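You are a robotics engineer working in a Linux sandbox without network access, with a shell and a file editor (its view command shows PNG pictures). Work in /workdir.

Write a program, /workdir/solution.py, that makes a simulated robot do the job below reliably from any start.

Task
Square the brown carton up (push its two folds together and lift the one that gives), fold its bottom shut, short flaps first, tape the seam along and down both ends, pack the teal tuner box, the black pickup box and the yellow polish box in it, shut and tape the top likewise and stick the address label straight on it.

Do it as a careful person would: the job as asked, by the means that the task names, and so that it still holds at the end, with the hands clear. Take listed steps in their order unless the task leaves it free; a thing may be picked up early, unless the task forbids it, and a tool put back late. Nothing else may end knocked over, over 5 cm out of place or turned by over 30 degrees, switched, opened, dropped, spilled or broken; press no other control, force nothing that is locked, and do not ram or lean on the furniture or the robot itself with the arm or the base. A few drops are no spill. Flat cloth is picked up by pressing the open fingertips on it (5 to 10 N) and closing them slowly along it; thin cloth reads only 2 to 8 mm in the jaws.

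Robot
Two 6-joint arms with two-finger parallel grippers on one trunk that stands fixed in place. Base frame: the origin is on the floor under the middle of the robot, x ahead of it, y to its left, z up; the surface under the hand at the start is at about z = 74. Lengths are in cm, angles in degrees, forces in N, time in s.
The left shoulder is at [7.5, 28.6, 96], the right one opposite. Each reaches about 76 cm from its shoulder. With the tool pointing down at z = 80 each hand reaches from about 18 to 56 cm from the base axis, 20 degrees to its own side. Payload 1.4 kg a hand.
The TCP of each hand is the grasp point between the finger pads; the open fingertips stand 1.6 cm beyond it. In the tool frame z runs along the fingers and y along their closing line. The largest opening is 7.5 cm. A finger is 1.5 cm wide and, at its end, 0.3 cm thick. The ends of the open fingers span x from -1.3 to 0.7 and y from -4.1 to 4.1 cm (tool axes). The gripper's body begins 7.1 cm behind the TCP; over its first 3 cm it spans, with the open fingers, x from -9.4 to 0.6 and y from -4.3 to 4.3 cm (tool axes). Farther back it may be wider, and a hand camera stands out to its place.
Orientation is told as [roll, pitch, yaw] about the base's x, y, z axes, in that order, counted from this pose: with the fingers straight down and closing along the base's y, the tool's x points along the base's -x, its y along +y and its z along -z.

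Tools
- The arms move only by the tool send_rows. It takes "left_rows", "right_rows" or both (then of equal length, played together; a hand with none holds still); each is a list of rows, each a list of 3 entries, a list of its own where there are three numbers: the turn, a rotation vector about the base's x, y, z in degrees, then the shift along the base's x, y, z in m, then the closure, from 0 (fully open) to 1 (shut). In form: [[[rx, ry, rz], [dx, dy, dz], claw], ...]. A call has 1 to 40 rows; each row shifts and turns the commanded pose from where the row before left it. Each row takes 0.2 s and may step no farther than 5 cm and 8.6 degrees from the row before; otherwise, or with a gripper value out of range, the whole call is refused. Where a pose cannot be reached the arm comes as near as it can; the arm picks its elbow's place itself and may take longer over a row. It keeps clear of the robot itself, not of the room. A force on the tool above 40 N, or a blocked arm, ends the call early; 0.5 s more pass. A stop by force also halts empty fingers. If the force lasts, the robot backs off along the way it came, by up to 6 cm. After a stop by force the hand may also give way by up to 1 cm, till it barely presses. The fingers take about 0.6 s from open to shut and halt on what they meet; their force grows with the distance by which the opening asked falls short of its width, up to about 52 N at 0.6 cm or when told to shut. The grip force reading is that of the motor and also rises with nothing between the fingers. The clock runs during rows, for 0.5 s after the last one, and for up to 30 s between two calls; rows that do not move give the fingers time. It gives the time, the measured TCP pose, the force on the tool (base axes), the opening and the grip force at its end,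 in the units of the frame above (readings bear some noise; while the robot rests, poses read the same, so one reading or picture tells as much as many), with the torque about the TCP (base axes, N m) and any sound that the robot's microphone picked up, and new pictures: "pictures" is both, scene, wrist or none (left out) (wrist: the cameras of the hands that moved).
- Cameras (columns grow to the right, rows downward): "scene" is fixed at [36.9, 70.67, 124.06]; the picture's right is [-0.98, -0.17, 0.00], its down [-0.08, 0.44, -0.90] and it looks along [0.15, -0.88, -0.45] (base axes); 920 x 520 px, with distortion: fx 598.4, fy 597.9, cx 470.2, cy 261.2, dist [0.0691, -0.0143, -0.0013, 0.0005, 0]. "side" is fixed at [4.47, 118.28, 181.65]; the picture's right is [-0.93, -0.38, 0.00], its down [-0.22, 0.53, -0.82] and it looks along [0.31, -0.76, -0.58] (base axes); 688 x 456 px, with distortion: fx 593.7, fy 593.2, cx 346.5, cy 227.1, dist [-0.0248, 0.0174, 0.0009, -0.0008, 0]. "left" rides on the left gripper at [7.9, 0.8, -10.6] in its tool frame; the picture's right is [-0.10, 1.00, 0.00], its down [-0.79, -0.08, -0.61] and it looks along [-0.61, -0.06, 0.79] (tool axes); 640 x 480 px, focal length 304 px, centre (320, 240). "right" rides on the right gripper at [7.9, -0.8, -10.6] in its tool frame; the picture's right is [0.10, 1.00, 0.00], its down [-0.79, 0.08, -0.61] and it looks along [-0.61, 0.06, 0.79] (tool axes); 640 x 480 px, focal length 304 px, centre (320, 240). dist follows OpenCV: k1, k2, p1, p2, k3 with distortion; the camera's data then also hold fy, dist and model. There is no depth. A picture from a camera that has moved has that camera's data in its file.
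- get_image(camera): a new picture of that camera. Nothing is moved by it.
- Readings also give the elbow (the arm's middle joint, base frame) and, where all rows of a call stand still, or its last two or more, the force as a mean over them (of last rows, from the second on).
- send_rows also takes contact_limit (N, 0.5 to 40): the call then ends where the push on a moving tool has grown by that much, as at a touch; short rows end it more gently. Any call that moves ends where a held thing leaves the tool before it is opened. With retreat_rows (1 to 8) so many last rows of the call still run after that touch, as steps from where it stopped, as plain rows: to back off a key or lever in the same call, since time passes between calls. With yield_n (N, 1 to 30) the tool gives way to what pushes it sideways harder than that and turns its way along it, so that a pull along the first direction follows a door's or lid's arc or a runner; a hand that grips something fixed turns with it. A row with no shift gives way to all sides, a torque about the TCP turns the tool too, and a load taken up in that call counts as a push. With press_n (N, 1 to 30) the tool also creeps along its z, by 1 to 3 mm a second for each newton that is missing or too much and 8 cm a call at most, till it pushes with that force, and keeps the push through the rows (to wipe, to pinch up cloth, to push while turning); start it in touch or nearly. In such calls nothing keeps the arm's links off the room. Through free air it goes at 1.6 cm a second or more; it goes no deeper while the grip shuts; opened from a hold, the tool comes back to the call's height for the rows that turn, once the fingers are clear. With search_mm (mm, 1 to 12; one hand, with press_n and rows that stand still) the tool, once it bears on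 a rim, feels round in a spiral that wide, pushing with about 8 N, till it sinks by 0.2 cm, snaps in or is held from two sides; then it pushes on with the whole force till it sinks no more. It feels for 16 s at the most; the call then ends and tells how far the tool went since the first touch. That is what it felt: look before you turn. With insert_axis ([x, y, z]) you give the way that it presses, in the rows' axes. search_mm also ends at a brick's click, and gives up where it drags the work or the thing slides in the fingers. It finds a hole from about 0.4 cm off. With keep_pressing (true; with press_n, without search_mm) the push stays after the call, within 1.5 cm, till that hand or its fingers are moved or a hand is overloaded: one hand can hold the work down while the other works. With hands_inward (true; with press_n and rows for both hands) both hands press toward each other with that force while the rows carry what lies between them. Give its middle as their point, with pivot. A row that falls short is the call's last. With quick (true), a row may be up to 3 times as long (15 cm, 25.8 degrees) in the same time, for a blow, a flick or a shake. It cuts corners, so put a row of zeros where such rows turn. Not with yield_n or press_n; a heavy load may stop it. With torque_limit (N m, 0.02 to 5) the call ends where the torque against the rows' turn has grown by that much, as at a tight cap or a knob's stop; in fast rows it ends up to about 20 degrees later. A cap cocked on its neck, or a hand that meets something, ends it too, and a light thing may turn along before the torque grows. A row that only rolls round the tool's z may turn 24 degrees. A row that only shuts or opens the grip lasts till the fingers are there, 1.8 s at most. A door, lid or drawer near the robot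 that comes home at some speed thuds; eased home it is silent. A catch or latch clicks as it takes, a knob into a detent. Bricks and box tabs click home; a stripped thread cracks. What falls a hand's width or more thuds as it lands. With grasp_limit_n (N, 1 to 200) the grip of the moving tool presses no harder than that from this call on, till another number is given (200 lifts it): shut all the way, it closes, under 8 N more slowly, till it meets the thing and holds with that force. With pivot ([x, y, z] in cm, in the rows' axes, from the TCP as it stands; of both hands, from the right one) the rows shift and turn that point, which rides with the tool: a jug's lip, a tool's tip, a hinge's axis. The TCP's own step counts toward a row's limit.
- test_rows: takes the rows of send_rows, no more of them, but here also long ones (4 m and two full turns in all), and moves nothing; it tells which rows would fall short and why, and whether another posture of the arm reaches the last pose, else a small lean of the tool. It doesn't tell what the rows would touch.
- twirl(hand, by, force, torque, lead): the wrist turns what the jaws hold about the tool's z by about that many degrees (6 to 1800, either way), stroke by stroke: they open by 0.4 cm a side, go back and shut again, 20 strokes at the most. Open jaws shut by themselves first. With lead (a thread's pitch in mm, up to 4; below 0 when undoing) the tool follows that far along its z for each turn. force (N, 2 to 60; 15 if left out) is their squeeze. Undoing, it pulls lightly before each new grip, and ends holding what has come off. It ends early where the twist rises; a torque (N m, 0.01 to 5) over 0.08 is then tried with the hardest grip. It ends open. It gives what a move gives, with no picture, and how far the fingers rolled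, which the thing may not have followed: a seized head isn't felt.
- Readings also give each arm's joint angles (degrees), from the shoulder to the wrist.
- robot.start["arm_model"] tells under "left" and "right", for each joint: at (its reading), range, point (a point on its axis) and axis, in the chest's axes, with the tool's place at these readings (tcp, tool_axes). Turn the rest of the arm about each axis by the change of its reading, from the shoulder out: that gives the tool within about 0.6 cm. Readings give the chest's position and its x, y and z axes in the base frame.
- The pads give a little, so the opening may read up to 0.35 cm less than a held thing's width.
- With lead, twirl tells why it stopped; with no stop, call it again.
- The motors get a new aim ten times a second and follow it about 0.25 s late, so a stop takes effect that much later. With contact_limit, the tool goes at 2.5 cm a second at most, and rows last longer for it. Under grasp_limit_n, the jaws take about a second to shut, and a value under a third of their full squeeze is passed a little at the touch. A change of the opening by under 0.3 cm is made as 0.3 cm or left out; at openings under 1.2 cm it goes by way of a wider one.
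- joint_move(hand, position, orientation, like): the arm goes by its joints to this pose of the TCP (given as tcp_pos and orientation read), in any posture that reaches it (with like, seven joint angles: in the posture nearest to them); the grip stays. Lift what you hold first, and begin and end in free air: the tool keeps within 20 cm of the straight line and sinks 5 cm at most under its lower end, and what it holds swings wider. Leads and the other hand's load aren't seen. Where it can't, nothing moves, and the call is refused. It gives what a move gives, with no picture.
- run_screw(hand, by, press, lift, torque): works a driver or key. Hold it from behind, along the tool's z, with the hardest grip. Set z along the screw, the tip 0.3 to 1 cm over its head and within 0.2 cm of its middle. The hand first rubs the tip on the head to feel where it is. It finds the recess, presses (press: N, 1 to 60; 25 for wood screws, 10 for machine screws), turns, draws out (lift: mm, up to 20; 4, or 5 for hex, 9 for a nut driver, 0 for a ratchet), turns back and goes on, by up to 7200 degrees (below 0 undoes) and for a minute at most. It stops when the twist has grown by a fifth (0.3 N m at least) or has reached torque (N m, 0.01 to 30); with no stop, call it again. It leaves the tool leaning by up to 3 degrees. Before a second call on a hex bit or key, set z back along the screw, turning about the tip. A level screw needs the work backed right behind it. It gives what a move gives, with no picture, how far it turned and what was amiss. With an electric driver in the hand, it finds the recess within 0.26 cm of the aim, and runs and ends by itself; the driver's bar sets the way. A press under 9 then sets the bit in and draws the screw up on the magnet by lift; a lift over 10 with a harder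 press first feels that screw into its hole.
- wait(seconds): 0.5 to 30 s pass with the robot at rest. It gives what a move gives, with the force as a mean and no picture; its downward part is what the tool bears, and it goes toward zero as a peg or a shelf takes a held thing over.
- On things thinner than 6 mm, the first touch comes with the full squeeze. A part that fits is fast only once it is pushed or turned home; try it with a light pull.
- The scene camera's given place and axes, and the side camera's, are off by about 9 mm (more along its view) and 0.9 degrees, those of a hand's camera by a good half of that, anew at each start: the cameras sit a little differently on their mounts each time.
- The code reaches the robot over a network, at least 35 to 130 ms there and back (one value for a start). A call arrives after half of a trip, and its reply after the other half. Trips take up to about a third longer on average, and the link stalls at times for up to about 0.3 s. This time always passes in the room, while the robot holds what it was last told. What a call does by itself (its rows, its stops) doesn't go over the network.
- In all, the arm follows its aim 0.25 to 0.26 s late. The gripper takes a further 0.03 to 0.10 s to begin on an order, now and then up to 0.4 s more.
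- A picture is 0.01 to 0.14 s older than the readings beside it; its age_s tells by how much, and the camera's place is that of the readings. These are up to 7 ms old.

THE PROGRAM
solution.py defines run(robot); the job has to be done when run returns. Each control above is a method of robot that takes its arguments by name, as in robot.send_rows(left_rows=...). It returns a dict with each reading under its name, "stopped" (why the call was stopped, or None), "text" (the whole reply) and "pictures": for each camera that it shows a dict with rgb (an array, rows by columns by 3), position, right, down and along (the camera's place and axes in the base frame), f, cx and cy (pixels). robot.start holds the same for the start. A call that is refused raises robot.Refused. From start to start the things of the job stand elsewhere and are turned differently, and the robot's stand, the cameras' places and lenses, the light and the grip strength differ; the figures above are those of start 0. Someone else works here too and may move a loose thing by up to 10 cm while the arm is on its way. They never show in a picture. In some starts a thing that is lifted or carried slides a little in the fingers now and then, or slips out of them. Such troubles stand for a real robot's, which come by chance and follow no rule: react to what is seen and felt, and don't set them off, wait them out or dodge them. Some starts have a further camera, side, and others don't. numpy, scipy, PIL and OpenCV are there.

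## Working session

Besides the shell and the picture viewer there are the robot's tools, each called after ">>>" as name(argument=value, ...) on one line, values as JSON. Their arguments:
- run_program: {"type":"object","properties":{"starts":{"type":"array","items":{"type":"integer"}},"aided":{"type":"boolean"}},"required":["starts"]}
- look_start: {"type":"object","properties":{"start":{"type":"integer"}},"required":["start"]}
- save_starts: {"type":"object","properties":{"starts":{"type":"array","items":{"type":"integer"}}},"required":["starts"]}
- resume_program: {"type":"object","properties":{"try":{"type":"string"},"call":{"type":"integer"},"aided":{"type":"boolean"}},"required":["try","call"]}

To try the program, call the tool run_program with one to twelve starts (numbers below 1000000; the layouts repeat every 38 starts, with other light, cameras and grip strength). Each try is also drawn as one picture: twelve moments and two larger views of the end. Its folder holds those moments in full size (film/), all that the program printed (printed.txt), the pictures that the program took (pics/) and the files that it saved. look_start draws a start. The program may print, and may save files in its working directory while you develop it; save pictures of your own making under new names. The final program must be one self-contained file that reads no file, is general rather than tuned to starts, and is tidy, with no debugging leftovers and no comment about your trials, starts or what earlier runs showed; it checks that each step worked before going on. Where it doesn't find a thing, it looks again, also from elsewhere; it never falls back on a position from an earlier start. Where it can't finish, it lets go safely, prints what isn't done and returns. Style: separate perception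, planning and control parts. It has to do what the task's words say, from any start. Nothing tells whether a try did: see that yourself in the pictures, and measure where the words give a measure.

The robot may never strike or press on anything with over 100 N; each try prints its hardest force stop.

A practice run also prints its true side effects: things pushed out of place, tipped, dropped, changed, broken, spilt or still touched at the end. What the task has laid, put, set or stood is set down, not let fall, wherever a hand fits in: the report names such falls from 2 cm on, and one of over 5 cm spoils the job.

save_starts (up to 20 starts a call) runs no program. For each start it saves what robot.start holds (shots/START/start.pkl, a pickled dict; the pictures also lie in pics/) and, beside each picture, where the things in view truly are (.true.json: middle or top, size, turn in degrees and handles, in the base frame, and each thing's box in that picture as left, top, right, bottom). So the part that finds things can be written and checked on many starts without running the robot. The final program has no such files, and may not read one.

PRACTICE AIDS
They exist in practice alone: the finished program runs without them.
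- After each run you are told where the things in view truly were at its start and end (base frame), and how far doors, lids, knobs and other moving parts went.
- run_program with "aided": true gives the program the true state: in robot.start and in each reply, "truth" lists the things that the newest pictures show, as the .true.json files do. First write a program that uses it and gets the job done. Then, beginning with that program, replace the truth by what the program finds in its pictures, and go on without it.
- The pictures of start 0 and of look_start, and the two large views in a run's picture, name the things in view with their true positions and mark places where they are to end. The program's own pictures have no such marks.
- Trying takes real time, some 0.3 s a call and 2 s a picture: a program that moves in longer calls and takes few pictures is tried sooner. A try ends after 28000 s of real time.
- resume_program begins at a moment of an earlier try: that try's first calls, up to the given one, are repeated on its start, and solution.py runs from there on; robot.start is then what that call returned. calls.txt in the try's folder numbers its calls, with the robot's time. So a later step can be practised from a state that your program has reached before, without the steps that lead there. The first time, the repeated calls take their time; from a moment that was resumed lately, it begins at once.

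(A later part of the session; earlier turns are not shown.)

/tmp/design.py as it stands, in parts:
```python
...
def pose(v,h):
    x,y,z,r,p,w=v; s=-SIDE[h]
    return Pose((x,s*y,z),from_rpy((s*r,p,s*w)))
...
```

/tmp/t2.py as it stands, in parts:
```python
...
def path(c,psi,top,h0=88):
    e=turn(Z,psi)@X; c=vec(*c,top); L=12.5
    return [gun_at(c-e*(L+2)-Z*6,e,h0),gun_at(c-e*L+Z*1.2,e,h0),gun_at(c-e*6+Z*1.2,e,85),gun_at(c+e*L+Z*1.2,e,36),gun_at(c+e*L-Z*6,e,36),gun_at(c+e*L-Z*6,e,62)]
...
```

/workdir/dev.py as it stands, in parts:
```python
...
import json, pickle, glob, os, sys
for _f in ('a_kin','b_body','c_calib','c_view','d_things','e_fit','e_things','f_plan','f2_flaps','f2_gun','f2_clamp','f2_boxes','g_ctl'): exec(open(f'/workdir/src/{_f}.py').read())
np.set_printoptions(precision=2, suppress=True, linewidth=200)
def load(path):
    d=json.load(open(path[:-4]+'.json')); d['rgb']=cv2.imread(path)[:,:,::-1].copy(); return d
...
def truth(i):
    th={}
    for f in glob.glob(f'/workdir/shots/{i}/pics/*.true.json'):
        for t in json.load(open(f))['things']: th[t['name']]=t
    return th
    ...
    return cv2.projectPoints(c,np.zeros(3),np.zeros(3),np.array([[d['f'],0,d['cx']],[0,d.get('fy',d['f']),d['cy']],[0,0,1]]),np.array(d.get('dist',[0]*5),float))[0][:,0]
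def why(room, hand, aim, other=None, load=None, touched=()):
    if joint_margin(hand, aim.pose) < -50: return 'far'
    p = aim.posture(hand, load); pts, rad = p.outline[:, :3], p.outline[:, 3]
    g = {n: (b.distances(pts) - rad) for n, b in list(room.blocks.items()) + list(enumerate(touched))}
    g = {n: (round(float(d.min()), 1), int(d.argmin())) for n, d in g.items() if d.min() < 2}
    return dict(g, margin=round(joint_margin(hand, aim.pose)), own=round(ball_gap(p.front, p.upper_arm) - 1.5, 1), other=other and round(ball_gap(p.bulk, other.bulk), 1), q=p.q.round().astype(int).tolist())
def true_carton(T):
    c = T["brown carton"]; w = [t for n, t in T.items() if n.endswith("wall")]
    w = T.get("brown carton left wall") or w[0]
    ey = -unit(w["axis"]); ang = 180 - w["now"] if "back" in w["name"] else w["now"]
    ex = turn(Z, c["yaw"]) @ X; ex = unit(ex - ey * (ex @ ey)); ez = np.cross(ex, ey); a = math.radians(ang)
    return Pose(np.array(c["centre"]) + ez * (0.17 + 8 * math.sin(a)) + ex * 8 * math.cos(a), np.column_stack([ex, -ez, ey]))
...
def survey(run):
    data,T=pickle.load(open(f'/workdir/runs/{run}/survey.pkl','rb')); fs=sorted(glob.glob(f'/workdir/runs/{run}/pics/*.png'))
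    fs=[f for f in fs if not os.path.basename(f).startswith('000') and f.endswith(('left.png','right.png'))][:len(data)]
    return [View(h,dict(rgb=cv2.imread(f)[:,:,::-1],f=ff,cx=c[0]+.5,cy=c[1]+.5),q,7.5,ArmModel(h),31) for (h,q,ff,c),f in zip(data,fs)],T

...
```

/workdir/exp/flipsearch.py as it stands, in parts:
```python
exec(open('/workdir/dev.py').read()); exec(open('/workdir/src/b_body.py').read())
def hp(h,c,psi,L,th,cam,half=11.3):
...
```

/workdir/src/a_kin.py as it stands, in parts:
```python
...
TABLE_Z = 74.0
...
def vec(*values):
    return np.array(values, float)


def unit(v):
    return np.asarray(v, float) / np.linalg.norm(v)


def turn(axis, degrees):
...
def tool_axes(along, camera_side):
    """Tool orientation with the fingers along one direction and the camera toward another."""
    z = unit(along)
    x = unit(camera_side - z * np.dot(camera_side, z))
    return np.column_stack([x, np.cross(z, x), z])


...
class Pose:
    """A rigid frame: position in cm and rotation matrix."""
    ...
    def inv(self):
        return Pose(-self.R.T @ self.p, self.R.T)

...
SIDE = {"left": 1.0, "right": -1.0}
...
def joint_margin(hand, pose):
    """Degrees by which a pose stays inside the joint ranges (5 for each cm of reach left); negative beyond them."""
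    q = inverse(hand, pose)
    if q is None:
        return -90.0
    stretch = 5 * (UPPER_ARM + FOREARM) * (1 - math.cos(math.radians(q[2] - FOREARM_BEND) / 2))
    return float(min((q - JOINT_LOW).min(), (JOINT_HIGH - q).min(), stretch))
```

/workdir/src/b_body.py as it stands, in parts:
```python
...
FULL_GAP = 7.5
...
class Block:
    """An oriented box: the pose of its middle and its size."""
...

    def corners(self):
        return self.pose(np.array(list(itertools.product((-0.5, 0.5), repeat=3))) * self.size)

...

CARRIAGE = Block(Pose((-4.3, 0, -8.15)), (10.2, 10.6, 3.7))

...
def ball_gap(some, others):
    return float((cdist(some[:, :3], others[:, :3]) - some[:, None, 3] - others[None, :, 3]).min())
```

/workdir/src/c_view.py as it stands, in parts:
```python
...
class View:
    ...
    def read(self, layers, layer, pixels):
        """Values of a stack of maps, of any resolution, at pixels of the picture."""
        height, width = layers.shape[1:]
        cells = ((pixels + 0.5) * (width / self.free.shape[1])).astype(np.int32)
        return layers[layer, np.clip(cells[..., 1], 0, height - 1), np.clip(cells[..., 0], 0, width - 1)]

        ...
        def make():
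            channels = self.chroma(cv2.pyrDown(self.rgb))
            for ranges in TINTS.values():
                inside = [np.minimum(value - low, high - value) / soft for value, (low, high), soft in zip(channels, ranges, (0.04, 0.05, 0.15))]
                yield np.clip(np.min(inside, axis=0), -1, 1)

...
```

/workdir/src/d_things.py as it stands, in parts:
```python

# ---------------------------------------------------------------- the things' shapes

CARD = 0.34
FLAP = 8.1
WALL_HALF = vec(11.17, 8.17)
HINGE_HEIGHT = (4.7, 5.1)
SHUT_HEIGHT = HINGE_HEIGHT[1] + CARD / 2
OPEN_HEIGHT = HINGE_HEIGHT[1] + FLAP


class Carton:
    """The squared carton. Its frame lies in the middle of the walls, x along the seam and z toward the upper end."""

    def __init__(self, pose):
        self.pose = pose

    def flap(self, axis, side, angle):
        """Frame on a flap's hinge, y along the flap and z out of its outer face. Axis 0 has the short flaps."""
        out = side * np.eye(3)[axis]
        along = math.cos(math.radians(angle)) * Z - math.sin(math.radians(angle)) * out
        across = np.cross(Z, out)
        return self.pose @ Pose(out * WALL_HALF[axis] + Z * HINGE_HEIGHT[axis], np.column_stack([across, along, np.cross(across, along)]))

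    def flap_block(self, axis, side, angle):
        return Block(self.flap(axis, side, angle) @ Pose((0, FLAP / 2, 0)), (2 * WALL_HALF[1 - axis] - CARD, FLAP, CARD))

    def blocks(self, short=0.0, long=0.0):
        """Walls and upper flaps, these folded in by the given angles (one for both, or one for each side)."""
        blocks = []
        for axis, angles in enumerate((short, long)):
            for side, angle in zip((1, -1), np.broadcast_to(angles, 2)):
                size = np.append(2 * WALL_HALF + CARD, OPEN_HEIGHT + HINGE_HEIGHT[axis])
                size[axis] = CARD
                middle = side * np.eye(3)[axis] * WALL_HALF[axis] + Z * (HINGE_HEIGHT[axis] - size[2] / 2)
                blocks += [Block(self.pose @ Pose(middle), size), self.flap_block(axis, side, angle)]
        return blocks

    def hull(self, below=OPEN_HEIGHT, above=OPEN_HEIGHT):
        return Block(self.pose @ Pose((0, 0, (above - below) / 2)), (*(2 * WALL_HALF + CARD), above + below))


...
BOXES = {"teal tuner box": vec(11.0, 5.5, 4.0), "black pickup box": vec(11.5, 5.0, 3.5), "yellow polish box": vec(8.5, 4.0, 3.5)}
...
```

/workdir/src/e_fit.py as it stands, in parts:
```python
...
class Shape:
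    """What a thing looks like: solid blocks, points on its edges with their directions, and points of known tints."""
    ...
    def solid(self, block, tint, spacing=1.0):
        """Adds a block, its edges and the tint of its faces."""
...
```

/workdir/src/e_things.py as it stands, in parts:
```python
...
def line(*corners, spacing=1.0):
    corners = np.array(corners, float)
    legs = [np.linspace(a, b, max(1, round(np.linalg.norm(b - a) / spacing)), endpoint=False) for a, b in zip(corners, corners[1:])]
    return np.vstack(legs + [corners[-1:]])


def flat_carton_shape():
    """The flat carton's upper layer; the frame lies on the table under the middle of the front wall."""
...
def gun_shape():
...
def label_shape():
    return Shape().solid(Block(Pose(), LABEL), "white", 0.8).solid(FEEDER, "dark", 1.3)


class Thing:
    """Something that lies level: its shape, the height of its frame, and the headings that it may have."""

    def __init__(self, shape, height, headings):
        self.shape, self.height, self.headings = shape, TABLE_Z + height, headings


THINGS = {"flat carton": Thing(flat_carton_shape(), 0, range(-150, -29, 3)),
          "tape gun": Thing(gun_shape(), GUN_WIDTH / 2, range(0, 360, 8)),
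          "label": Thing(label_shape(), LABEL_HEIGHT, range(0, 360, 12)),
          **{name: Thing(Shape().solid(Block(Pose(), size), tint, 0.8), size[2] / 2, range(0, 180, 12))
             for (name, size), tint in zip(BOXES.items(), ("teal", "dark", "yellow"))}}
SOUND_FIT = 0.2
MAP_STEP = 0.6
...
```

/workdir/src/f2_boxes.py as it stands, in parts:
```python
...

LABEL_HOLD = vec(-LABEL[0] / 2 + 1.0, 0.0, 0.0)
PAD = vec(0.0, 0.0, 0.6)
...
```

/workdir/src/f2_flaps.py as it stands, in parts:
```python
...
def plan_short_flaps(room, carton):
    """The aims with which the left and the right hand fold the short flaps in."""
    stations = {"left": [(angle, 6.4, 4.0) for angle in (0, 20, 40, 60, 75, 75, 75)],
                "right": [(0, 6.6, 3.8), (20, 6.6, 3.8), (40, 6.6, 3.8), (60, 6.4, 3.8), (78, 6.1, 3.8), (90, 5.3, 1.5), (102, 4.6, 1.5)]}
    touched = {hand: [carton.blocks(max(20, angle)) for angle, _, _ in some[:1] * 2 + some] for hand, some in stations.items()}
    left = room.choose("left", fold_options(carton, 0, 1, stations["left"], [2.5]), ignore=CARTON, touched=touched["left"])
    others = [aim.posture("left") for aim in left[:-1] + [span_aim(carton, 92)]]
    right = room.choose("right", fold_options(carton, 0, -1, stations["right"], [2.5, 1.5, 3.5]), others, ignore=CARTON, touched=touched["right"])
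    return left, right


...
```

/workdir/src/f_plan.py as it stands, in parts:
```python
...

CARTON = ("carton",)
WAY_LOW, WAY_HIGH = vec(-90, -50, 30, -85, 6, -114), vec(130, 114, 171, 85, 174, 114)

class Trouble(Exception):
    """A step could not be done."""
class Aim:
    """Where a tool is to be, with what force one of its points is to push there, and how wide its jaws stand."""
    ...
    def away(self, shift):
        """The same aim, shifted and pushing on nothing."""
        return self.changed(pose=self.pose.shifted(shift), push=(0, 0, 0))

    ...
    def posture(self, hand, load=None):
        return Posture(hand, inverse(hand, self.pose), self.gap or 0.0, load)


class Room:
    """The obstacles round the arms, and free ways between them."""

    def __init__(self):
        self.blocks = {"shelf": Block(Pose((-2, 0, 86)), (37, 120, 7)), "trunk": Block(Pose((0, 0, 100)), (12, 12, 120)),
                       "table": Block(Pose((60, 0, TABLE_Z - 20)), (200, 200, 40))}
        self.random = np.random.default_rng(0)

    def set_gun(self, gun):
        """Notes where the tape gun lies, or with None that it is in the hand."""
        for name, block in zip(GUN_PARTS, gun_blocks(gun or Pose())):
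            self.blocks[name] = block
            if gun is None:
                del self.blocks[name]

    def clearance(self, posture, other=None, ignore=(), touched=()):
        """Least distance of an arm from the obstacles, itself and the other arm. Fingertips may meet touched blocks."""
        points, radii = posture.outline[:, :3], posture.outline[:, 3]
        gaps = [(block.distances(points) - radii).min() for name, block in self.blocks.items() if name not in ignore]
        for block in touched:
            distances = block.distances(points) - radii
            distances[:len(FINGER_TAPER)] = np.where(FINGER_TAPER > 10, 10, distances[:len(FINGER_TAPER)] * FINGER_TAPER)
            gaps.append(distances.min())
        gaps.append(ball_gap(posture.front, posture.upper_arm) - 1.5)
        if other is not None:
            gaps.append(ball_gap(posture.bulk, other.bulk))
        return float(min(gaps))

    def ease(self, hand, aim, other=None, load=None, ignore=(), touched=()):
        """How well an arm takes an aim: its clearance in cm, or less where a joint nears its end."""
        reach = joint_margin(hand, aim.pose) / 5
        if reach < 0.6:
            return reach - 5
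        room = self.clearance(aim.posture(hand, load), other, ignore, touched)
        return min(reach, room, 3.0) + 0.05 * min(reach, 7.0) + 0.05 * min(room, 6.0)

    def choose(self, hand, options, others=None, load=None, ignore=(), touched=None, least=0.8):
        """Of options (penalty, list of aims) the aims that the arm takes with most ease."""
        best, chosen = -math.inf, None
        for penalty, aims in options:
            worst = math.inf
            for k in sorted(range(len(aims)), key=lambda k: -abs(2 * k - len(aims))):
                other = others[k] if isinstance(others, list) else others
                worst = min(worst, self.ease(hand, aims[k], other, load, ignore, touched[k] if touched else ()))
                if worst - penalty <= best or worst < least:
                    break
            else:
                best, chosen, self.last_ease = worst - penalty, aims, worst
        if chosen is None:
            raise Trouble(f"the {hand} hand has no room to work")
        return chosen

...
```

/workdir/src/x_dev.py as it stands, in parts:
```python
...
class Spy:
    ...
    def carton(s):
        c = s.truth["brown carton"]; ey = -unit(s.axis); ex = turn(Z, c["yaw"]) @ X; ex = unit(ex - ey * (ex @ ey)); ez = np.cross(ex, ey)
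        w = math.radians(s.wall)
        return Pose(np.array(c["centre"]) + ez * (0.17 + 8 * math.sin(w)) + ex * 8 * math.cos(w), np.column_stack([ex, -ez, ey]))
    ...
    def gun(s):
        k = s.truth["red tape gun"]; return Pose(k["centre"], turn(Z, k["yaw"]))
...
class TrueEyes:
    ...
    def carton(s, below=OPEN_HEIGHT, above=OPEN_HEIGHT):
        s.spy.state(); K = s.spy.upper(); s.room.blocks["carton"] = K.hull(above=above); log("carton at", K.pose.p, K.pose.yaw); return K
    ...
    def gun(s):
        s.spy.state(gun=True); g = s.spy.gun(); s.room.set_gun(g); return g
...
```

```bash
cd /workdir && cat >> dev.py <<'E'
def layout(i):
    """true poses of a layout; table and leaflet from a survey where there is one"""
    T=truth(i)
    for run in sorted(glob.glob(f'/workdir/runs/*_start{i}/survey.pkl')): T={**pickle.load(open(run,'rb'))[1],**T}
    f=lambda n,z,dy=0: Pose((*T[n]['centre'][:2],TABLE_Z+z),turn(Z,T[n]['yaw']+dy)) if n in T else None
    W={'flat carton':f('brown carton',0),'tape gun':f('red tape gun',2.9),'label':f('address label',7.5,90),**{n:f(n,BOXES[n][2]/2) for n in BOXES}}
    p=f'/workdir/runs/069_start{i}/found.pkl'
    if os.path.exists(p): F=pickle.load(open(p,'rb')); W['leaflet']=Pose(*F['leaflet']); W['table']=F['table']
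    return W
E
python3 - <<'E'
exec(open('/workdir/dev.py').read())
for i in range(38):
    W=layout(i); c=W['flat carton']
    print(i,' '.join(f"{n[:2]}({P.p[0]:.0f},{P.p[1]:.0f},{P.yaw:.0f})" if isinstance(P,Pose) else f"{n[:3]}:{None if P is None else np.round(P)}" for n,P in W.items()))
E
```

```text
0 fl(43,9,-83) tap:None la(73,-30,-18) te(52,-35,-167) bl(40,-27,102) ye(54,-25,-172)
1 fl(40,-2,-67) ta(42,22,10) la(55,-39,20) te(43,-36,-71) bl(30,-33,-91) ye(31,-45,21) le(67,-8,8) tab:[ 22. -54.]
2 fl(45,11,-72) ta(52,34,5) la(70,-28,13) te(54,-24,1) bl(32,-32,95) ye(51,-34,101)
3 fl(54,9,-106) ta(54,34,0) la(60,-34,20) te(48,-25,-80) bl(39,-25,-81) ye(40,-36,-173) le(77,4,-18) tab:[ 33. -44.]
4 fl(52,2,-107) tap:None la(64,-35,22) te(44,-28,5) bl(34,-28,-87) ye(51,-40,-103)
5 fl(40,6,-96) tap:None la(61,-37,0) te(52,-32,102) bl(36,-28,-53) ye(37,-40,-12)
6 fl(46,10,-83) ta(50,31,2) la(69,-29,12) te(44,-24,-79) bl(35,-26,91) ye(56,-26,113)
7 fl(46,0,-90) ta(49,22,5) la(64,-38,0) te(48,-45,-158) bl(34,-37,-90) ye(52,-32,82)
8 fl(50,-4,-108) ta(44,21,3) la(59,-41,13) te(38,-33,-3) bl(27,-44,103) ye(39,-45,85) le(64,-4,-8) tab:[ 22. -55.]
9 fla:None ta(44,23,7) la(61,-37,4) te(37,-45,-98) bl(27,-35,-87) ye(53,-37,-84)
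10 fl(48,10,-100) tap:None la(64,-33,-6) te(38,-25,43) bl(34,-36,8) ye(51,-28,44)
11 fl(39,8,-68) ta(48,31,8) la(66,-29,-17) te(43,-28,80) bl(35,-33,93) ye(53,-34,-57)
12 fl(45,-0,-87) ta(52,22,3) la(70,-43,12) te(58,-47,-178) bl(42,-40,118) ye(58,-35,-145) le(74,-7,4) tab:[ 33. -54.]
13 fl(49,13,-100) tap:None la(64,-28,-10) te(47,-23,-95) bl(38,-27,-99) ye(48,-35,-10)
14 fl(48,11,-115) ta(47,33,-1) la(63,-31,-17) te(44,-26,-91) bl(34,-26,-97) ye(53,-26,72) le(67,0,7) tab:[ 27. -44.]
15 fl(46,10,-90) ta(49,32,5) la(64,-28,0) te(43,-27,-90) bl(32,-25,-70) ye(50,-25,83)
16 fl(46,4,-88) ta(44,27,-2) la(60,-33,5) te(38,-32,-91) bl(30,-34,-82) ye(47,-32,19)
17 fl(45,9,-93) tap:None la(63,-32,-31) te(42,-26,-96) bl(33,-27,-94) ye(51,-24,71)
18 fl(44,9,-72) tap:None la(64,-30,25) te(43,-27,-94) bl(35,-26,-84) ye(54,-28,-88)
19 fl(51,11,-106) tap:None la(68,-29,-10) te(55,-36,139) bl(37,-36,-158) ye(45,-22,125)
20 fl(46,11,-95) tap:None la(65,-28,-25) te(48,-23,132) bl(36,-27,-86) ye(48,-36,148)
21 fl(28,3,-83) ta(36,24,0) la(56,-41,26) te(37,-34,84) bl(22,-34,-83) ye(45,-28,-83) le(54,5,-4) tab:[ 18. -54.]
22 fl(46,10,-90) tap:None la(64,-28,0) te(43,-27,-90) bl(32,-32,77) ye(52,-36,14)
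23 fl(49,13,-108) ta(51,35,0) la(66,-30,22) te(45,-25,99) bl(36,-30,101) ye(56,-27,70) le(69,10,2) tab:[ 28. -45.]
24 fl(42,11,-88) tap:None la(58,-34,-6) te(42,-24,-90) bl(33,-33,-76) ye(52,-18,-177)
25 fl(42,10,-90) tap:None la(58,-28,0) te(38,-27,-90) bl(28,-36,125) ye(49,-30,178)
26 fl(49,8,-89) tap:None la(58,-31,19) te(41,-24,-85) bl(29,-30,-84) ye(44,-38,173)
27 fl(46,12,-91) tap:None la(64,-34,-3) te(46,-24,-15) bl(34,-34,-110) ye(50,-35,4)
28 fl(38,4,-93) ta(36,26,4) la(55,-33,2) te(35,-41,163) bl(32,-29,-92) ye(46,-32,-86) le(59,-4,15) tab:[ 18. -50.]
29 fl(46,4,-54) ta(53,29,3) la(68,-38,-19) te(54,-43,-165) bl(39,-39,120) ye(54,-32,-4) le(74,0,-8) tab:[ 33. -49.]
30 fl(42,7,-70) ta(47,33,0) la(67,-32,13) te(55,-28,-84) bl(38,-26,-36) ye(38,-39,-156)
31 fl(48,6,-74) ta(52,29,-2) la(70,-37,-9) te(48,-34,76) bl(38,-33,69) ye(60,-26,-111)
32 fl(52,9,-107) tap:None la(65,-32,16) te(43,-24,-111) bl(34,-33,81) ye(46,-34,-178)
33 fl(37,15,-91) ta(49,35,0) la(61,-32,-13) te(41,-34,102) bl(30,-26,-63) ye(35,-15,-174) le(60,5,-0) tab:[ 22. -45.]
34 fl(27,8,-87) ta(37,34,0) la(54,-33,3) te(43,-27,110) bl(25,-27,-125) ye(41,-38,-159) le(56,5,6) tab:[ 15. -45.]
35 fl(46,6,-90) ta(49,27,5) la(64,-33,0) te(43,-38,83) bl(34,-32,-90) ye(48,-27,3)
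36 fla:None ta(42,32,1) la(63,-29,-5) te(38,-34,102) bl(29,-26,-96) ye(54,-27,62)
37 fl(54,10,-106) ta(51,32,-2) la(70,-30,8) te(56,-23,-33) bl(40,-24,-97) ye(50,-35,58) le(74,9,1) tab:[ 32. -45.]
```

```bash
cd /workdir && cp -r src /workdir/exp/src_ctx10 && python3 - <<'E'
s=open('/workdir/src/b_body.py').read()
s=s.replace('''    def corners(self):''','''    def on(self, pose):
        return type(self)(pose @ self.pose, self.size)

    def corners(self):''')
s=s.replace('''CARRIAGE = ''','''class Drum(Block):
    """The cylinder that stands in a block."""

    def distances(self, points):
        local = (points - self.pose.p) @ self.pose.R
        out, up = np.hypot(local[..., 0], local[..., 1]) - self.size[0] / 2, np.abs(local[..., 2]) - self.size[2] / 2
        return np.hypot(np.maximum(out, 0), np.maximum(up, 0)) + np.minimum(np.maximum(out, up), 0)


CARRIAGE = ''')
open('/workdir/src/b_body.py','w').write(s)

open('/workdir/src/d_things.py','w').write('''

# ---------------------------------------------------------------- the things' shapes

CARTON, GUN, LABEL = "brown carton", "tape gun", "address label"
CARD = 0.34
FLAP = 8.1
WALL_HALF = vec(11.17, 8.17)
HINGE_HEIGHT = (4.7, 5.1)
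SHUT_HEIGHT = HINGE_HEIGHT[1] + CARD / 2
OPEN_HEIGHT = HINGE_HEIGHT[1] + FLAP
LEFT_FOLD, CREASE, RIGHT_FOLD = -11.0, 11.0, 27.0
FLAT_CARTON = Block(Pose(((LEFT_FOLD + RIGHT_FOLD) / 2, 0, 0.6)), (RIGHT_FOLD - LEFT_FOLD, 2 * OPEN_HEIGHT, 1.2))


class Carton:
    """The opened carton. Its frame lies in the middle of the walls, x along the seam and z toward the upper end.
    With shear, the long wall on the side of y is ahead of the other."""

    def __init__(self, pose, shear=0.0, below=OPEN_HEIGHT):
        self.pose, self.shear, self.below = pose, shear, below

    def at(self, pose):
        return Carton(pose, self.shear, self.below)

    def wall(self, axis, side):
        """Frame in the middle of a wall, y upward and z out of it. Axis 0 has the short walls."""
        skew = turn(Z, -self.shear)
        middle, out = (X * side * WALL_HALF[0], skew @ X * side) if axis == 0 else (skew @ Y * side * WALL_HALF[1], Y * side)
        return self.pose @ Pose(middle, np.column_stack([np.cross(Z, out), Z, out]))

    def flap(self, axis, side, angle):
        """Frame on an upper flap's hinge, y along the flap and z out of its outer face."""
        return self.wall(axis, side) @ Pose(Y * HINGE_HEIGHT[axis], turn(X, -angle))

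    def flap_block(self, axis, side, angle):
        return Block(self.flap(axis, side, angle) @ Pose((0, FLAP / 2, 0)), (2 * WALL_HALF[1 - axis] - 2 * CARD, FLAP, CARD))

    def wall_block(self, axis, side):
        """A wall, with its lower flap while that is open."""
        low = min(self.below, HINGE_HEIGHT[axis] + FLAP)
        return Block(self.wall(axis, side) @ Pose(Y * (HINGE_HEIGHT[axis] - low) / 2), (2 * WALL_HALF[1 - axis], HINGE_HEIGHT[axis] + low, CARD))

    def blocks(self, short=0.0, long=0.0):
        """Walls and upper flaps, these folded in by the given angles (one for both, or one for each side)."""
        return [block for axis, angles in enumerate((short, long)) for side, angle in zip((1, -1), np.broadcast_to(angles, 2))
                for block in (self.wall_block(axis, side), self.flap_block(axis, side, angle))]

    def hull(self, above=OPEN_HEIGHT):
        size = 2 * WALL_HALF + CARD + (2 * WALL_HALF[1] * abs(math.sin(math.radians(self.shear))), 0)
        return Block(self.pose @ Pose((0, 0, (above - self.below) / 2)), (*size, above + self.below))


def lying_tube(flat, angle):
    """The carton as it lies on its front wall, with the side walls raised by an angle. Its bottom is the upper end."""
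    rise = turn(Y, -angle) @ X * WALL_HALF[1]
    return Carton(flat @ Pose(rise + Z * CARD / 2, turn(X, 90)), 90 - angle)


ROLL = vec(3.7, 0.9, 0.0)
ROLLER = vec(14.15, -5.05, 0.0)
ROLLER_RADIUS = 1.2
GUN_WIDTH = 5.8
GUN_WEIGHT = 3.0
GUN_MIDDLE = vec(0.5, -1.0, 0.0)
HANDLE_Y = -1.7
GUN_BALLS = np.array([(*(ROLL + turn(Z, a) @ X * 3.3 + Z * z), 2.1) for a in range(0, 360, 45) for z in (-1, 1)]
                     + [(x, HANDLE_Y, 0, 1.7) for x in (-14, -11.5, -9, -6.5, -4)]
                     + [(x, y, z, 1.3) for x, y in ((14.15, -5.05), (12.7, -2.8), (10.5, -4)) for z in (-1.6, 1.6)])
GUN_BLOCKS = [Drum(Pose(ROLL - Z * 0.2), (10.8, 10.8, 5.4)), Block(Pose((11.8, -3.6, -0.2)), (7.2, 5.4, 5.4)),
              Block(Pose((2, -2.5, -2.4)), (12, 5, 1)), Block(Pose((-8.7, HANDLE_Y, 0)), (13, 2.1, 3.0))]

BOXES = {"teal tuner box": vec(11.0, 5.5, 4.0), "black pickup box": vec(11.5, 5.0, 3.5), "yellow polish box": vec(8.5, 4.0, 3.5)}
LABEL_SIZE = vec(11.4, 7.6, 0.02)
LABEL_HEIGHT = 7.5
FEEDER = Block(Pose((2.8, 0, -3.8)), (10.8, 11.6, 7.4))
LEAFLET = Block(Pose(R=turn(Y, 30)) @ Pose((0.2, 0, 15.4)), (0.4, 42, 30))
''')

s=open('/workdir/src/e_things.py').read()
a=s.index('class Thing:'); b=s.index('SOUND_FIT =')
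s=s[:a]+'''class Thing:
    """Something that lies level: its looks, the space it takes, the height of its frame, and the headings that it may have."""

    def __init__(self, shape, blocks, height, headings):
        self.shape, self.blocks, self.height, self.headings = shape, blocks or shape.blocks, TABLE_Z + height, headings


THINGS = {CARTON: Thing(flat_carton_shape(), [FLAT_CARTON], 0, range(-150, -29, 3)),
          GUN: Thing(gun_shape(), GUN_BLOCKS, GUN_WIDTH / 2, range(0, 360, 8)),
          LABEL: Thing(label_shape(), None, LABEL_HEIGHT, range(0, 360, 12)),
          **{name: Thing(Shape().solid(Block(Pose(), size), tint, 0.8), None, size[2] / 2, range(0, 180, 12))
             for (name, size), tint in zip(BOXES.items(), ("teal", "dark", "yellow"))}}
'''+s[b:]
s=s.replace('Block(Pose(), LABEL)','Block(Pose(), LABEL_SIZE)')
open('/workdir/src/e_things.py','w').write(s)
s=open('/workdir/src/f2_boxes.py').read()
s=s.replace('LABEL[0]','LABEL_SIZE[0]')
open('/workdir/src/f2_boxes.py','w').write(s)

s=open('/workdir/src/f_plan.py').read()
s=s.replace('CARTON = ("carton",)\n','')
a=s.index('    def __init__(self):\n        self.blocks = {"shelf"'); b=s.index('    def clearance(')
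s=s[:a]+'''    def __init__(self):
        self.blocks = {"robot": [Block(Pose((-2, 0, 86)), (37, 120, 7)), Block(Pose((0, 0, 100)), (12, 12, 120))],
                       "table": [Block(Pose((60, 0, TABLE_Z - 20)), (200, 200, 40))]}
        self.random = np.random.default_rng(0)

    def put(self, name, pose):
        self.blocks[name] = [block.on(pose) for block in THINGS[name].blocks]

    def bound(self, table, leaflet, gun):
        """Notes the wall at the table's right end, the instruction board, and the other work that lies beyond the tape gun."""
        near, right, _ = table.corners()[0]
        beyond = Pose((near + 33, gun.p[1] + 59, TABLE_Z))
        self.blocks["surroundings"] = [Block(Pose((50, right - 21, 100)), (200, 40, 200)), Block(beyond, (66, 100, 8)),
                                       Block(leaflet @ LEAFLET.pose @ Pose(X * 3), LEAFLET.size + X * 6),
                                       Block(beyond @ LEAFLET.pose @ Pose(X * 3), (6, 100, 30))]

    def obstacles(self, ignore=()):
        return [block for name, blocks in self.blocks.items() if name not in ignore for block in blocks]

    def space(self, points, ignore=()):
        """Least distance of some points from what stands on and about the table."""
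        return float(min(block.distances(points).min() for block in self.obstacles(("table", *ignore))))

'''+s[b:]
s=s.replace("for name, block in self.blocks.items() if name not in ignore]\n        for block in touched","for block in self.obstacles(ignore)]\n        for block in touched")
open('/workdir/src/f_plan.py','w').write(s)
s=open('/workdir/src/f2_flaps.py').read().replace('ignore=CARTON','ignore=[CARTON]'); open('/workdir/src/f2_flaps.py','w').write(s)
s=open('/workdir/src/f2_gun.py').read().replace('ignore=CARTON','ignore=[CARTON]'); open('/workdir/src/f2_gun.py','w').write(s)
E
cat > src/f2_asquare.py <<'E'


# ---------------------------------------------------------------- planning: squaring the carton

SHORT_WALL = RIGHT_FOLD - CREASE
TIP_HEIGHTS = (0.9, 1.15, 0.65, 1.0)


def stop_aim(flat, offset, tilt, x, z, lean, ahead=0.0, down=0.0):
    """The shut left hand, leaning outward with its tip at the left fold."""
    axes = flat.R @ turn(X, tilt) @ turn(Y, -lean) @ tool_axes(-Z, -Y)
    return Aim.at(flat(x, offset, z), axes, vec(-0.3 + np.sign(round(tilt)), 0, 1.6), flat.R @ vec(ahead, 0, -down), 0.0)


def lift_aim(flat, offset, tilt, x, z, lean, squeeze=0.0, down=0.0, deep=0.0):
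    """The open right hand with the tip of its outer finger at the right fold, pushing toward the left fold."""
    axes = flat.R @ turn(X, tilt) @ turn(Y, lean) @ tool_axes(-Z, -Y)
    push = unit(vec(LEFT_FOLD - x, 0, -z)) * squeeze - Z * down
    return Aim.at(flat(x, offset, z), axes, vec(0.3, -FULL_GAP / 2, 1.6 - deep), flat.R @ push, FULL_GAP)


def fold_at(angle, height=0.3):
    return CREASE + 0.1 + SHORT_WALL * math.cos(math.radians(angle)), height + SHORT_WALL * math.sin(math.radians(angle))


def squaring_aims(flat, left, right, slide, tilt, tip):
    """The stages of squaring, each with its aims of the left and of the right hand and the side walls' angles."""
    def stop(x, z, lean=30, ahead=0, down=0, share=0.0):
        return stop_aim(flat @ Pose(X * slide * share), left, 0, LEFT_FOLD + x, z, lean, ahead, down)

    def lift(x, z, squeeze=0):
        return lift_aim(flat, right, 0, RIGHT_FOLD + x, z, 18, squeeze)

    def arc(angle, lean, squeeze=0, down=0, share=1.0, pitch=1.0, deep=0.0):
        return lift_aim(flat @ Pose(X * slide * share), right, tilt * pitch, *fold_at(angle), lean, squeeze, down, deep)

    set_down = stop(-0.3, 0, down=7)
    return {"above": [(stop(-1.5, 8), lift(1.0, 8), 2)],
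            "beside": [(stop(-1.0, 0.5), lift(0.8, tip), 2)],
            "squeeze": [(stop(-0.3, 0.4), lift(0.8, tip), 2), (set_down, lift(0.8, tip), 2), (set_down, lift(0, tip), 2), (set_down, lift(0, tip, 8), 2)],
            "pop": [(set_down, lift(0, tip + 2.5, squeeze), 2) for squeeze in (10, 18, 26)],
            "lift": [(set_down, arc(angle, 18, squeeze, 0, 0, 0, 0.2 + angle / 200), angle) for angle, squeeze in ((22, 18), (34, 12))],
            "raise": [(set_down, arc(48, 18, 6, 0, 0, 0, 0.45), 48), (set_down, arc(62, 18, 3, 0, 0, 0, 0.5), 62),
                      (stop(-0.3, 1.3, 33, 8), arc(62, 17, 9, 0, 0, 0.3), 62),
                      (stop(-0.3, 1.3, 35, 8, share=0.36), arc(72, 15, 9, 0, 0.36, 0.6), 72),
                      (stop(-0.3, 1.3, 39, 8, share=0.72), arc(86, 12, 9, 0, 0.72, 0.9), 86),
                      (stop(-0.3, 1.0, 43, 8, share=1), arc(100, 8, 9), 100), (stop(-0.3, 0.7, 43, 8, share=1), arc(102, -4, 9, 8), 102)],
            "leave": [(stop(-2.5, 3, 45, share=1), arc(102, -4, 4, 10), 102), (stop(-15, 15, 30, share=1), arc(102, -4, 4, 10), 102)],
            "bend": [(None, arc(angle, -4, 0, down), angle) for angle, down in ((112, 10), (125, 10), (135, 10), (142, 10), (130, 6), (115, 6), (100, 6), (90, 6))],
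            "release": [(None, arc(90, -4).away(flat.R @ vec(1, 0, 5)), 90)]}
E
sed -i "s/'f_plan','f2_flaps'/'f_plan','f2_asquare','f2_flaps'/" dev.py
python3 - <<'E'
s=open('/workdir/dev.py').read()
s=s.replace("""W={'flat carton':f('brown carton',0),'tape gun':f('red tape gun',2.9),'label':f('address label',7.5,90)""","""W={CARTON:f('brown carton',0),GUN:f('red tape gun',2.9),LABEL:f('address label',7.5,90)""")
a=s.index('def why('); b=s.index('def true_carton')
s=s[:a]+'''def why(room, hand, aim, other=None, load=None, touched=(), ignore=(), lim=2):
    if joint_margin(hand, aim.pose) < -50: return 'far'
    p = aim.posture(hand, load); pts, rad = p.outline[:, :3], p.outline[:, 3]
    g = {f'{n}'[:6]+str(k): (b.distances(pts) - rad) for n, bs in list(room.blocks.items()) + [('t',touched)] if n not in ignore for k, b in enumerate(bs)}
    g = {n: (round(float(d.min()), 1), int(d.argmin())) for n, d in g.items() if d.min() < lim}
    if joint_margin(hand, aim.pose)<5*lim: g['q']=p.q.round().astype(int).tolist()
    if ball_gap(p.front, p.upper_arm) - 1.5<lim: g['own']=round(ball_gap(p.front, p.upper_arm) - 1.5, 1)
    if other and ball_gap(p.bulk, other.bulk)<lim: g['other']=round(ball_gap(p.bulk, other.bulk), 1)
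    return g
'''+s[b:]
s+='''
def room_of(W):
    room=Room()
    for n in THINGS: room.put(n,W[n])
    e=W.get('table',(W[GUN].p[0]-20,W[GUN].p[1]-77)); room.bound(Block(Pose((e[0]+50,e[1]+100,54)),(100,200,40)),W.get('leaflet',Pose((e[0]+41,e[1]+49,74))),W[GUN]); return room
FULL=[i for i in range(38) if all(layout(i)[n] is not None for n in THINGS)]
'''
open('/workdir/dev.py','w').write(s)
E
cat > /tmp/s1.py <<'E'
exec(open('/workdir/dev.py').read())
for i in FULL:
    W=layout(i); room=room_of(W); C=W[CARTON]; out=[]
    for k,h in enumerate(SIDE):
        r=[]
        for off in (-3.5,0,3.5):
            A=squaring_aims(C,off,off,10,25,.9)
            r.append(min(room.clearance(st[k].posture(h),None,(CARTON,'table')) for n in ('above','beside','pop') for st in A[n]))
        out.append(np.round(r,1))
    A=squaring_aims(C,0,0,10,25,.9)
    print(i,*out,why(room,'left',A['beside'][0][0],ignore=(CARTON,'table'),lim=.5),why(room,'right',A['beside'][0][1],ignore=(CARTON,'table'),lim=.5))
E
python3 /tmp/s1.py
```

```text
Traceback (most recent call last):
  File "/tmp/s1.py", line 8, in <module>
    r.append(min(room.clearance(st[k].posture(h),None,(CARTON,'table')) for n in ('above','beside','pop') for st in A[n]))
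             ~~~^^^^^^^^^^^^^^^^^^^^^^^^^^^^^^^^^^^^^^^^^^^^^^^^^^^^^^^^^^^^^^^^^^^^^^^^^^^^^^^^^^^^^^^^^^^^^^^^^^^^^^^^^
  File "/tmp/s1.py", line 8, in <genexpr>
    r.append(min(room.clearance(st[k].posture(h),None,(CARTON,'table')) for n in ('above','beside','pop') for st in A[n]))
                                ~~~~~~~~~~~~~^^^
  File "<string>", line 42, in posture
  File "<string>", line 72, in __init__
  File "<string>", line 117, in arm_points
TypeError: 'NoneType' object is not subscriptable
```

```bash
cd /workdir && cat > /tmp/s1.py <<'E'
exec(open('/workdir/dev.py').read())
for i in FULL:
    W=layout(i); room=room_of(W); C=W[CARTON]; out=[]
    for k,h in enumerate(SIDE):
        r=[]
        for off in (-3.5,0,3.5):
            A=squaring_aims(C,off,off,10,25,.9)
            r.append(min(room.ease(h,st[k],ignore=(CARTON,'table')) for n in ('above','beside','pop') for st in A[n]))
        out.append(np.round(r,1))
    A=squaring_aims(C,0,0,10,25,.9)
    print(i,*out,why(room,'left',A['beside'][0][0],ignore=(CARTON,'table'),lim=.5),why(room,'right',A['beside'][0][1],ignore=(CARTON,'table'),lim=.5))
E
python3 /tmp/s1.py
```

```text
1 [1.5 1.4 0.3] [  2.5   1.5 -23. ] {} {}
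2 [1.4 1.3 0.5] [  1.6 -23.  -23. ] {} far
3 [-23. -23. -23.] [ 0.2 -0.6 -0.7] far {'teal t0': (-0.9, 34)}
6 [ 0.3  0.1 -0.4] [ -0.6   2.4 -23. ] {'tape g0': (-0.2, 115)} {}
7 [0.3 0.3 0.2] [ 2.6  0.3 -0.4] {'tape g0': (0.4, 135)} {'yellow0': (-0.0, 46)}
8 [-23. -23. -23.] [-0.3 -0.8  0.4] far {'teal t0': (-1.1, 38)}
11 [1.4 1.4 1.2] [  1.8   2.1 -23. ] {} {}
12 [1.4 0.3 0.1] [3.5 3.5 3.1] {'tape g0': (0.5, 181)} {}
14 [-23. -23. -23.] [3.5 2.4 1.3] far {}
15 [0.3 0.3 0.2] [1.8 1.4 1.3] {'tape g0': (0.4, 119)} {}
16 [0.3 0.1 0. ] [ 1.8  1.2 -0.5] {'tape g0': (0.5, 199), 'tape g1': (-0.2, 115)} {}
21 [-3.3 -0.3  0.1] [1.7 1.4 1.5] {'robot0': (-0.5, 285), 'tape g0': (0.5, 181)} {}
23 [ -4.6 -23.  -23. ] [3.3 2.3 1.3] far {}
28 [0.3 0.1 0.1] [-0.6  1.8  0.9] {'tape g0': (0.4, 123), 'tape g1': (-0.3, 99)} {}
29 [2.9 1.5 1.4] [-23. -23. -23.] {} far
30 [3.1 2.2 0.9] [  1.6  -4.5 -23. ] {} {}
31 [1.6 0.3 0.1] [-23. -23. -23.] {'tape g0': (0.5, 181)} far
33 [0.7 0.7 0.2] [-0.3 -0.3  1. ] {'tape g3': (0.3, 99)} {'yellow0': (-0.7, 38)}
34 [-3.3 -0.2  1.3] [-0.6  0.6  1.6] {'robot0': (-0.5, 285)} {'black 0': (0.3, 54)}
35 [0.3 0.3 0.2] [1.4 1.3 1.1] {'tape g0': (0.4, 135)} {}
37 [-23. -23. -23.] [ 1.1  0.7 -0.9] far {'teal t0': (0.3, 58)}
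```

```bash
cd /workdir && cat > src/f2_asquare.py <<'E'


# ---------------------------------------------------------------- planning: squaring the carton

SHORT_WALL = RIGHT_FOLD - CREASE
TIP_HEIGHTS = (0.9, 1.15, 0.65, 1.0)
OVERBENT = 135


def stop_stages(flat, offset, tilt, slide):
    """The shut left hand's aims: leaning outward, its tip backs the left fold and later shoves the carton along."""
    def aim(x, z, lean=30, ahead=0, down=0, share=0.0):
        axes = flat.R @ turn(X, tilt) @ turn(Y, -lean) @ tool_axes(-Z, -Y)
        corner = vec(-0.3 + np.sign(tilt), 0, 1.6)
        return Aim.at(flat(LEFT_FOLD + slide * share + x, offset, z), axes, corner, flat.R @ vec(ahead, 0, -down), 0.0)

    backing = aim(-0.3, 0, down=7)
    return {"above": [aim(-1.2, 8)], "beside": [aim(-0.9, 0.5)], "squeeze": [aim(-0.3, 0.4), backing], "pop": [backing],
            "raise": [backing, backing, aim(-0.3, 1.3, 33, 8), aim(-0.3, 1.3, 35, 8, share=0.36), aim(-0.3, 1.3, 39, 8, share=0.72),
                      aim(-0.3, 1.0, 43, 8, share=1), aim(-0.3, 0.7, 43, 8, share=1)],
            "leave": [aim(-2, 2.5, 45, share=1), aim(-9, 9, 40, share=1), aim(-15, 16, 30, share=1)]}


def lift_stages(flat, offset, tilt, slide, tip):
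    """The open right hand's aims: the tip of its outer finger squeezes and lifts the right fold, then both fingers bend it over."""
    def aim(x, z, lean, squeeze=0, down=0, share=0.0, pitch=0.0, deep=0.0):
        axes = flat.R @ turn(X, tilt + pitch * max(0, 25 - tilt)) @ turn(Y, lean) @ tool_axes(-Z, -Y)
        corner = vec(0.7 if tilt or pitch else -0.3, -FULL_GAP / 2, 1.6 - deep)
        push = unit(vec(LEFT_FOLD - x, 0, -z)) * squeeze - Z * down
        return Aim.at(flat(x + slide * share, offset, z), axes, corner, flat.R @ push, FULL_GAP)

    def arc(angle, lean, squeeze=0, down=0, share=1.0, pitch=1.0, deep=0.0):
        x, _, z = vec(CREASE + 0.1, 0, CARD) + turn(Y, -angle) @ X * SHORT_WALL
        return aim(x, z, lean, squeeze, down, share, pitch, deep)

    beside = aim(RIGHT_FOLD + 0.7, tip, 18)
    return {"above": [beside.away(Z * 7)], "beside": [beside],
            "squeeze": [beside, beside, aim(RIGHT_FOLD, tip, 18), aim(RIGHT_FOLD, tip, 18, 8)],
            "pop": [aim(RIGHT_FOLD, tip + 2.5, 18, squeeze) for squeeze in (10, 18, 26)]
            + [arc(22, 18, 18, 0, 0, 0, 0.3), arc(34, 18, 12, 0, 0, 0, 0.4)],
            "raise": [arc(48, 18, 6, 0, 0, 0, 0.45), arc(62, 18, 3, 0, 0, 0, 0.5), arc(62, 17, 9, 0, 0, 0.3, 0.2),
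                      arc(72, 15, 9, 0, 0.36, 0.6, 0.2), arc(86, 12, 9, 0, 0.72, 0.9, 0.2), arc(100, 8, 9, deep=0.2), arc(102, -4, 9, 8)],
            "leave": [arc(102, -4, 4, 10)],
            "bend": [arc(angle, -4, 0, 10) for angle in (112, 125, 135, 142)] + [arc(angle, -4, 0, 6) for angle in (130, 115, 100, 90)],
            "release": [arc(90, -4).away(flat.R @ vec(0.7, 0, 5))]}


def plan_squaring(room, flat, tip):
    """Both hands' aims for each stage of squaring, and the frame of the front wall afterwards."""
    def best(hand, make):
        options = [(abs(offset) / 8 + tilt / 60, make(offset, tilt)) for offset in (0, -2, 2, -3.6, 3.6) for tilt in (0, 12, 24, 36)]
        return max(((room.worst_ease(hand, sum(stages.values(), []), ignore=(CARTON, "table")) - penalty, stages)
                    for penalty, stages in options), key=lambda item: item[0])

    plans = []
    for slide in (8, 10, 12, 14, 6):
        after = flat @ Pose(X * slide)
        corners = np.vstack([line(*block.corners()[[0, 3, 7, 4, 0]]) for block in lying_tube(after, OVERBENT).blocks()])
        left, right = best("left", lambda *way: stop_stages(flat, *way, slide)), best("right", lambda *way: lift_stages(flat, *way, slide, tip))
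        worst = min(left[0], right[0], room.space(corners, [CARTON]) - 0.5)
        plans.append((worst + 0.2 * min(left[0] + right[0], 3) - abs(after.p[1] - 1) / 20, worst, {"left": left[1], "right": right[1]}, after))
    _, worst, stages, after = max(plans, key=lambda plan: plan[0])
    if worst < -1.2:
        raise Trouble("there is no room to square the carton")
    return stages, after
E
python3 - <<'E'
s=open('/workdir/src/f_plan.py').read()
s=s.replace('''    def choose(self,''','''    def worst_ease(self, hand, aims, **conditions):
        return min(self.ease(hand, aim, **conditions) for aim in aims)

    def choose(self,''')
open('/workdir/src/f_plan.py','w').write(s)
E
cat > /tmp/s1.py <<'E'
exec(open('/workdir/dev.py').read()); import time
for i in FULL:
    W=layout(i); room=room_of(W); C=W[CARTON]; t=time.time()
    try: S,after=plan_squaring(room,C,.9)
    except Trouble as e: print(i,e); continue
    o=[]
    for h in SIDE:
        a=S[h]['beside'][0]; e={n:room.worst_ease(h,A,ignore=(CARTON,'table')) for n,A in S[h].items()}; n=min(e,key=e.get); z=C.R.T@a.pose.R[:,2]
        o.append(f"{h[0]} off {C.inv()(a.place)[1]:.1f} tilt {np.degrees(np.arctan2(z[1],-z[2])):.0f} {n} {e[n]:.1f}")
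    print(i,'slide',round(C.inv()(after.p)[0]),after.p[:2].round(),round(C.yaw),*o,round(time.time()-t,1))
E
python3 /tmp/s1.py
```

```text
1 slide 6 [42. -7.] -67 l off -2.0 tilt 12 beside 2.7 r off 0.0 tilt 12 beside 2.5 5.4
2 slide 10 [48.  2.] -72 l off -3.6 tilt 36 squeeze 3.4 r off 0.0 tilt 24 bend 2.6 5.5
3 slide 12 [51. -3.] -106 l off -2.0 tilt 24 beside 1.4 r off -2.0 tilt 36 beside 1.2 4.5
6 slide 10 [47. -0.] -83 l off 0.0 tilt 12 squeeze 1.3 r off 0.0 tilt 12 beside 2.7 6.0
7 slide 6 [46. -6.] -90 l off -2.0 tilt 12 squeeze 1.3 r off -3.6 tilt 12 beside 3.5 6.4
8 slide 6 [ 48. -10.] -108 l off -3.6 tilt 24 beside 0.8 r off 3.6 tilt 12 beside 0.4 5.5
11 slide 10 [43. -2.] -68 l off 0.0 tilt 36 beside 2.7 r off 0.0 tilt 12 beside 3.5 5.8
12 slide 6 [46. -6.] -87 l off -0.0 tilt 12 squeeze 1.3 r off -0.0 tilt -0 raise 3.5 5.7
14 slide 14 [42. -2.] -115 l off 0.0 tilt 24 beside 0.2 r off -0.0 tilt 36 bend 3.5 3.8
15 slide 10 [46.  0.] -90 l off -2.0 tilt 12 squeeze 1.3 r off -3.6 tilt -0 beside 2.2 5.2
16 slide 6 [46. -2.] -88 l off -3.6 tilt 24 beside 1.9 r off 0.0 tilt 24 bend 3.5 4.4
21 there is no room to square the carton
23 slide 14 [44.  0.] -108 l off -3.6 tilt 12 squeeze 0.3 r off -3.6 tilt 36 bend 3.5 3.5
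28 slide 6 [37. -2.] -93 l off 0.0 tilt 0 beside 0.1 r off 2.0 tilt 12 beside 3.0 4.5
29 slide 6 [50. -1.] -54 l off 0.0 tilt 12 squeeze 3.5 r off 0.0 tilt 36 beside 3.0 3.1
30 slide 6 [44.  2.] -70 l off 0.0 tilt 12 squeeze 3.5 r off -3.6 tilt 24 beside 2.8 4.4
31 slide 6 [50. -0.] -74 l off -2.0 tilt 24 beside 3.5 r off -3.6 tilt 24 beside 3.4 3.7
33 slide 14 [37.  1.] -91 l off -0.0 tilt 0 beside 0.7 r off 3.6 tilt 12 beside 1.0 4.5
34 there is no room to square the carton
35 slide 6 [46. -0.] -90 l off -2.0 tilt 12 squeeze 1.3 r off -3.6 tilt 36 beside 2.4 6.1
37 slide 14 [50. -4.] -106 l off -2.0 tilt 24 squeeze -0.2 r off 0.0 tilt 36 beside 1.4 4.2
```

```bash
cd /workdir && cat > /tmp/s2.py <<'E'
exec(open('/workdir/dev.py').read()); import time
for i in (21,34):
    W=layout(i); room=room_of(W); C=W[CARTON]
    for h,S in (('left',stop_stages(C,3.6,0,8)),('right',lift_stages(C,3.6,0,8,.9))):
        for n,A in S.items():
            for k,a in enumerate(A):
                w=why(room,h,a,ignore=(CARTON,'table'),lim=.8)
                if w: print(i,h,n,k,w)
E
python3 /tmp/s2.py
```

```text
21 left beside 0 {'tape g0': (-0.2, 115)}
21 left squeeze 0 {'tape g0': (-0.3, 115)}
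21 left squeeze 1 {'tape g0': (-0.3, 115)}
21 left pop 0 {'tape g0': (-0.3, 115)}
21 left raise 0 {'tape g0': (-0.3, 115)}
21 left raise 1 {'tape g0': (-0.3, 115)}
21 left raise 2 {'tape g0': (0.3, 115)}
21 left raise 3 {'tape g0': (0.6, 181)}
```

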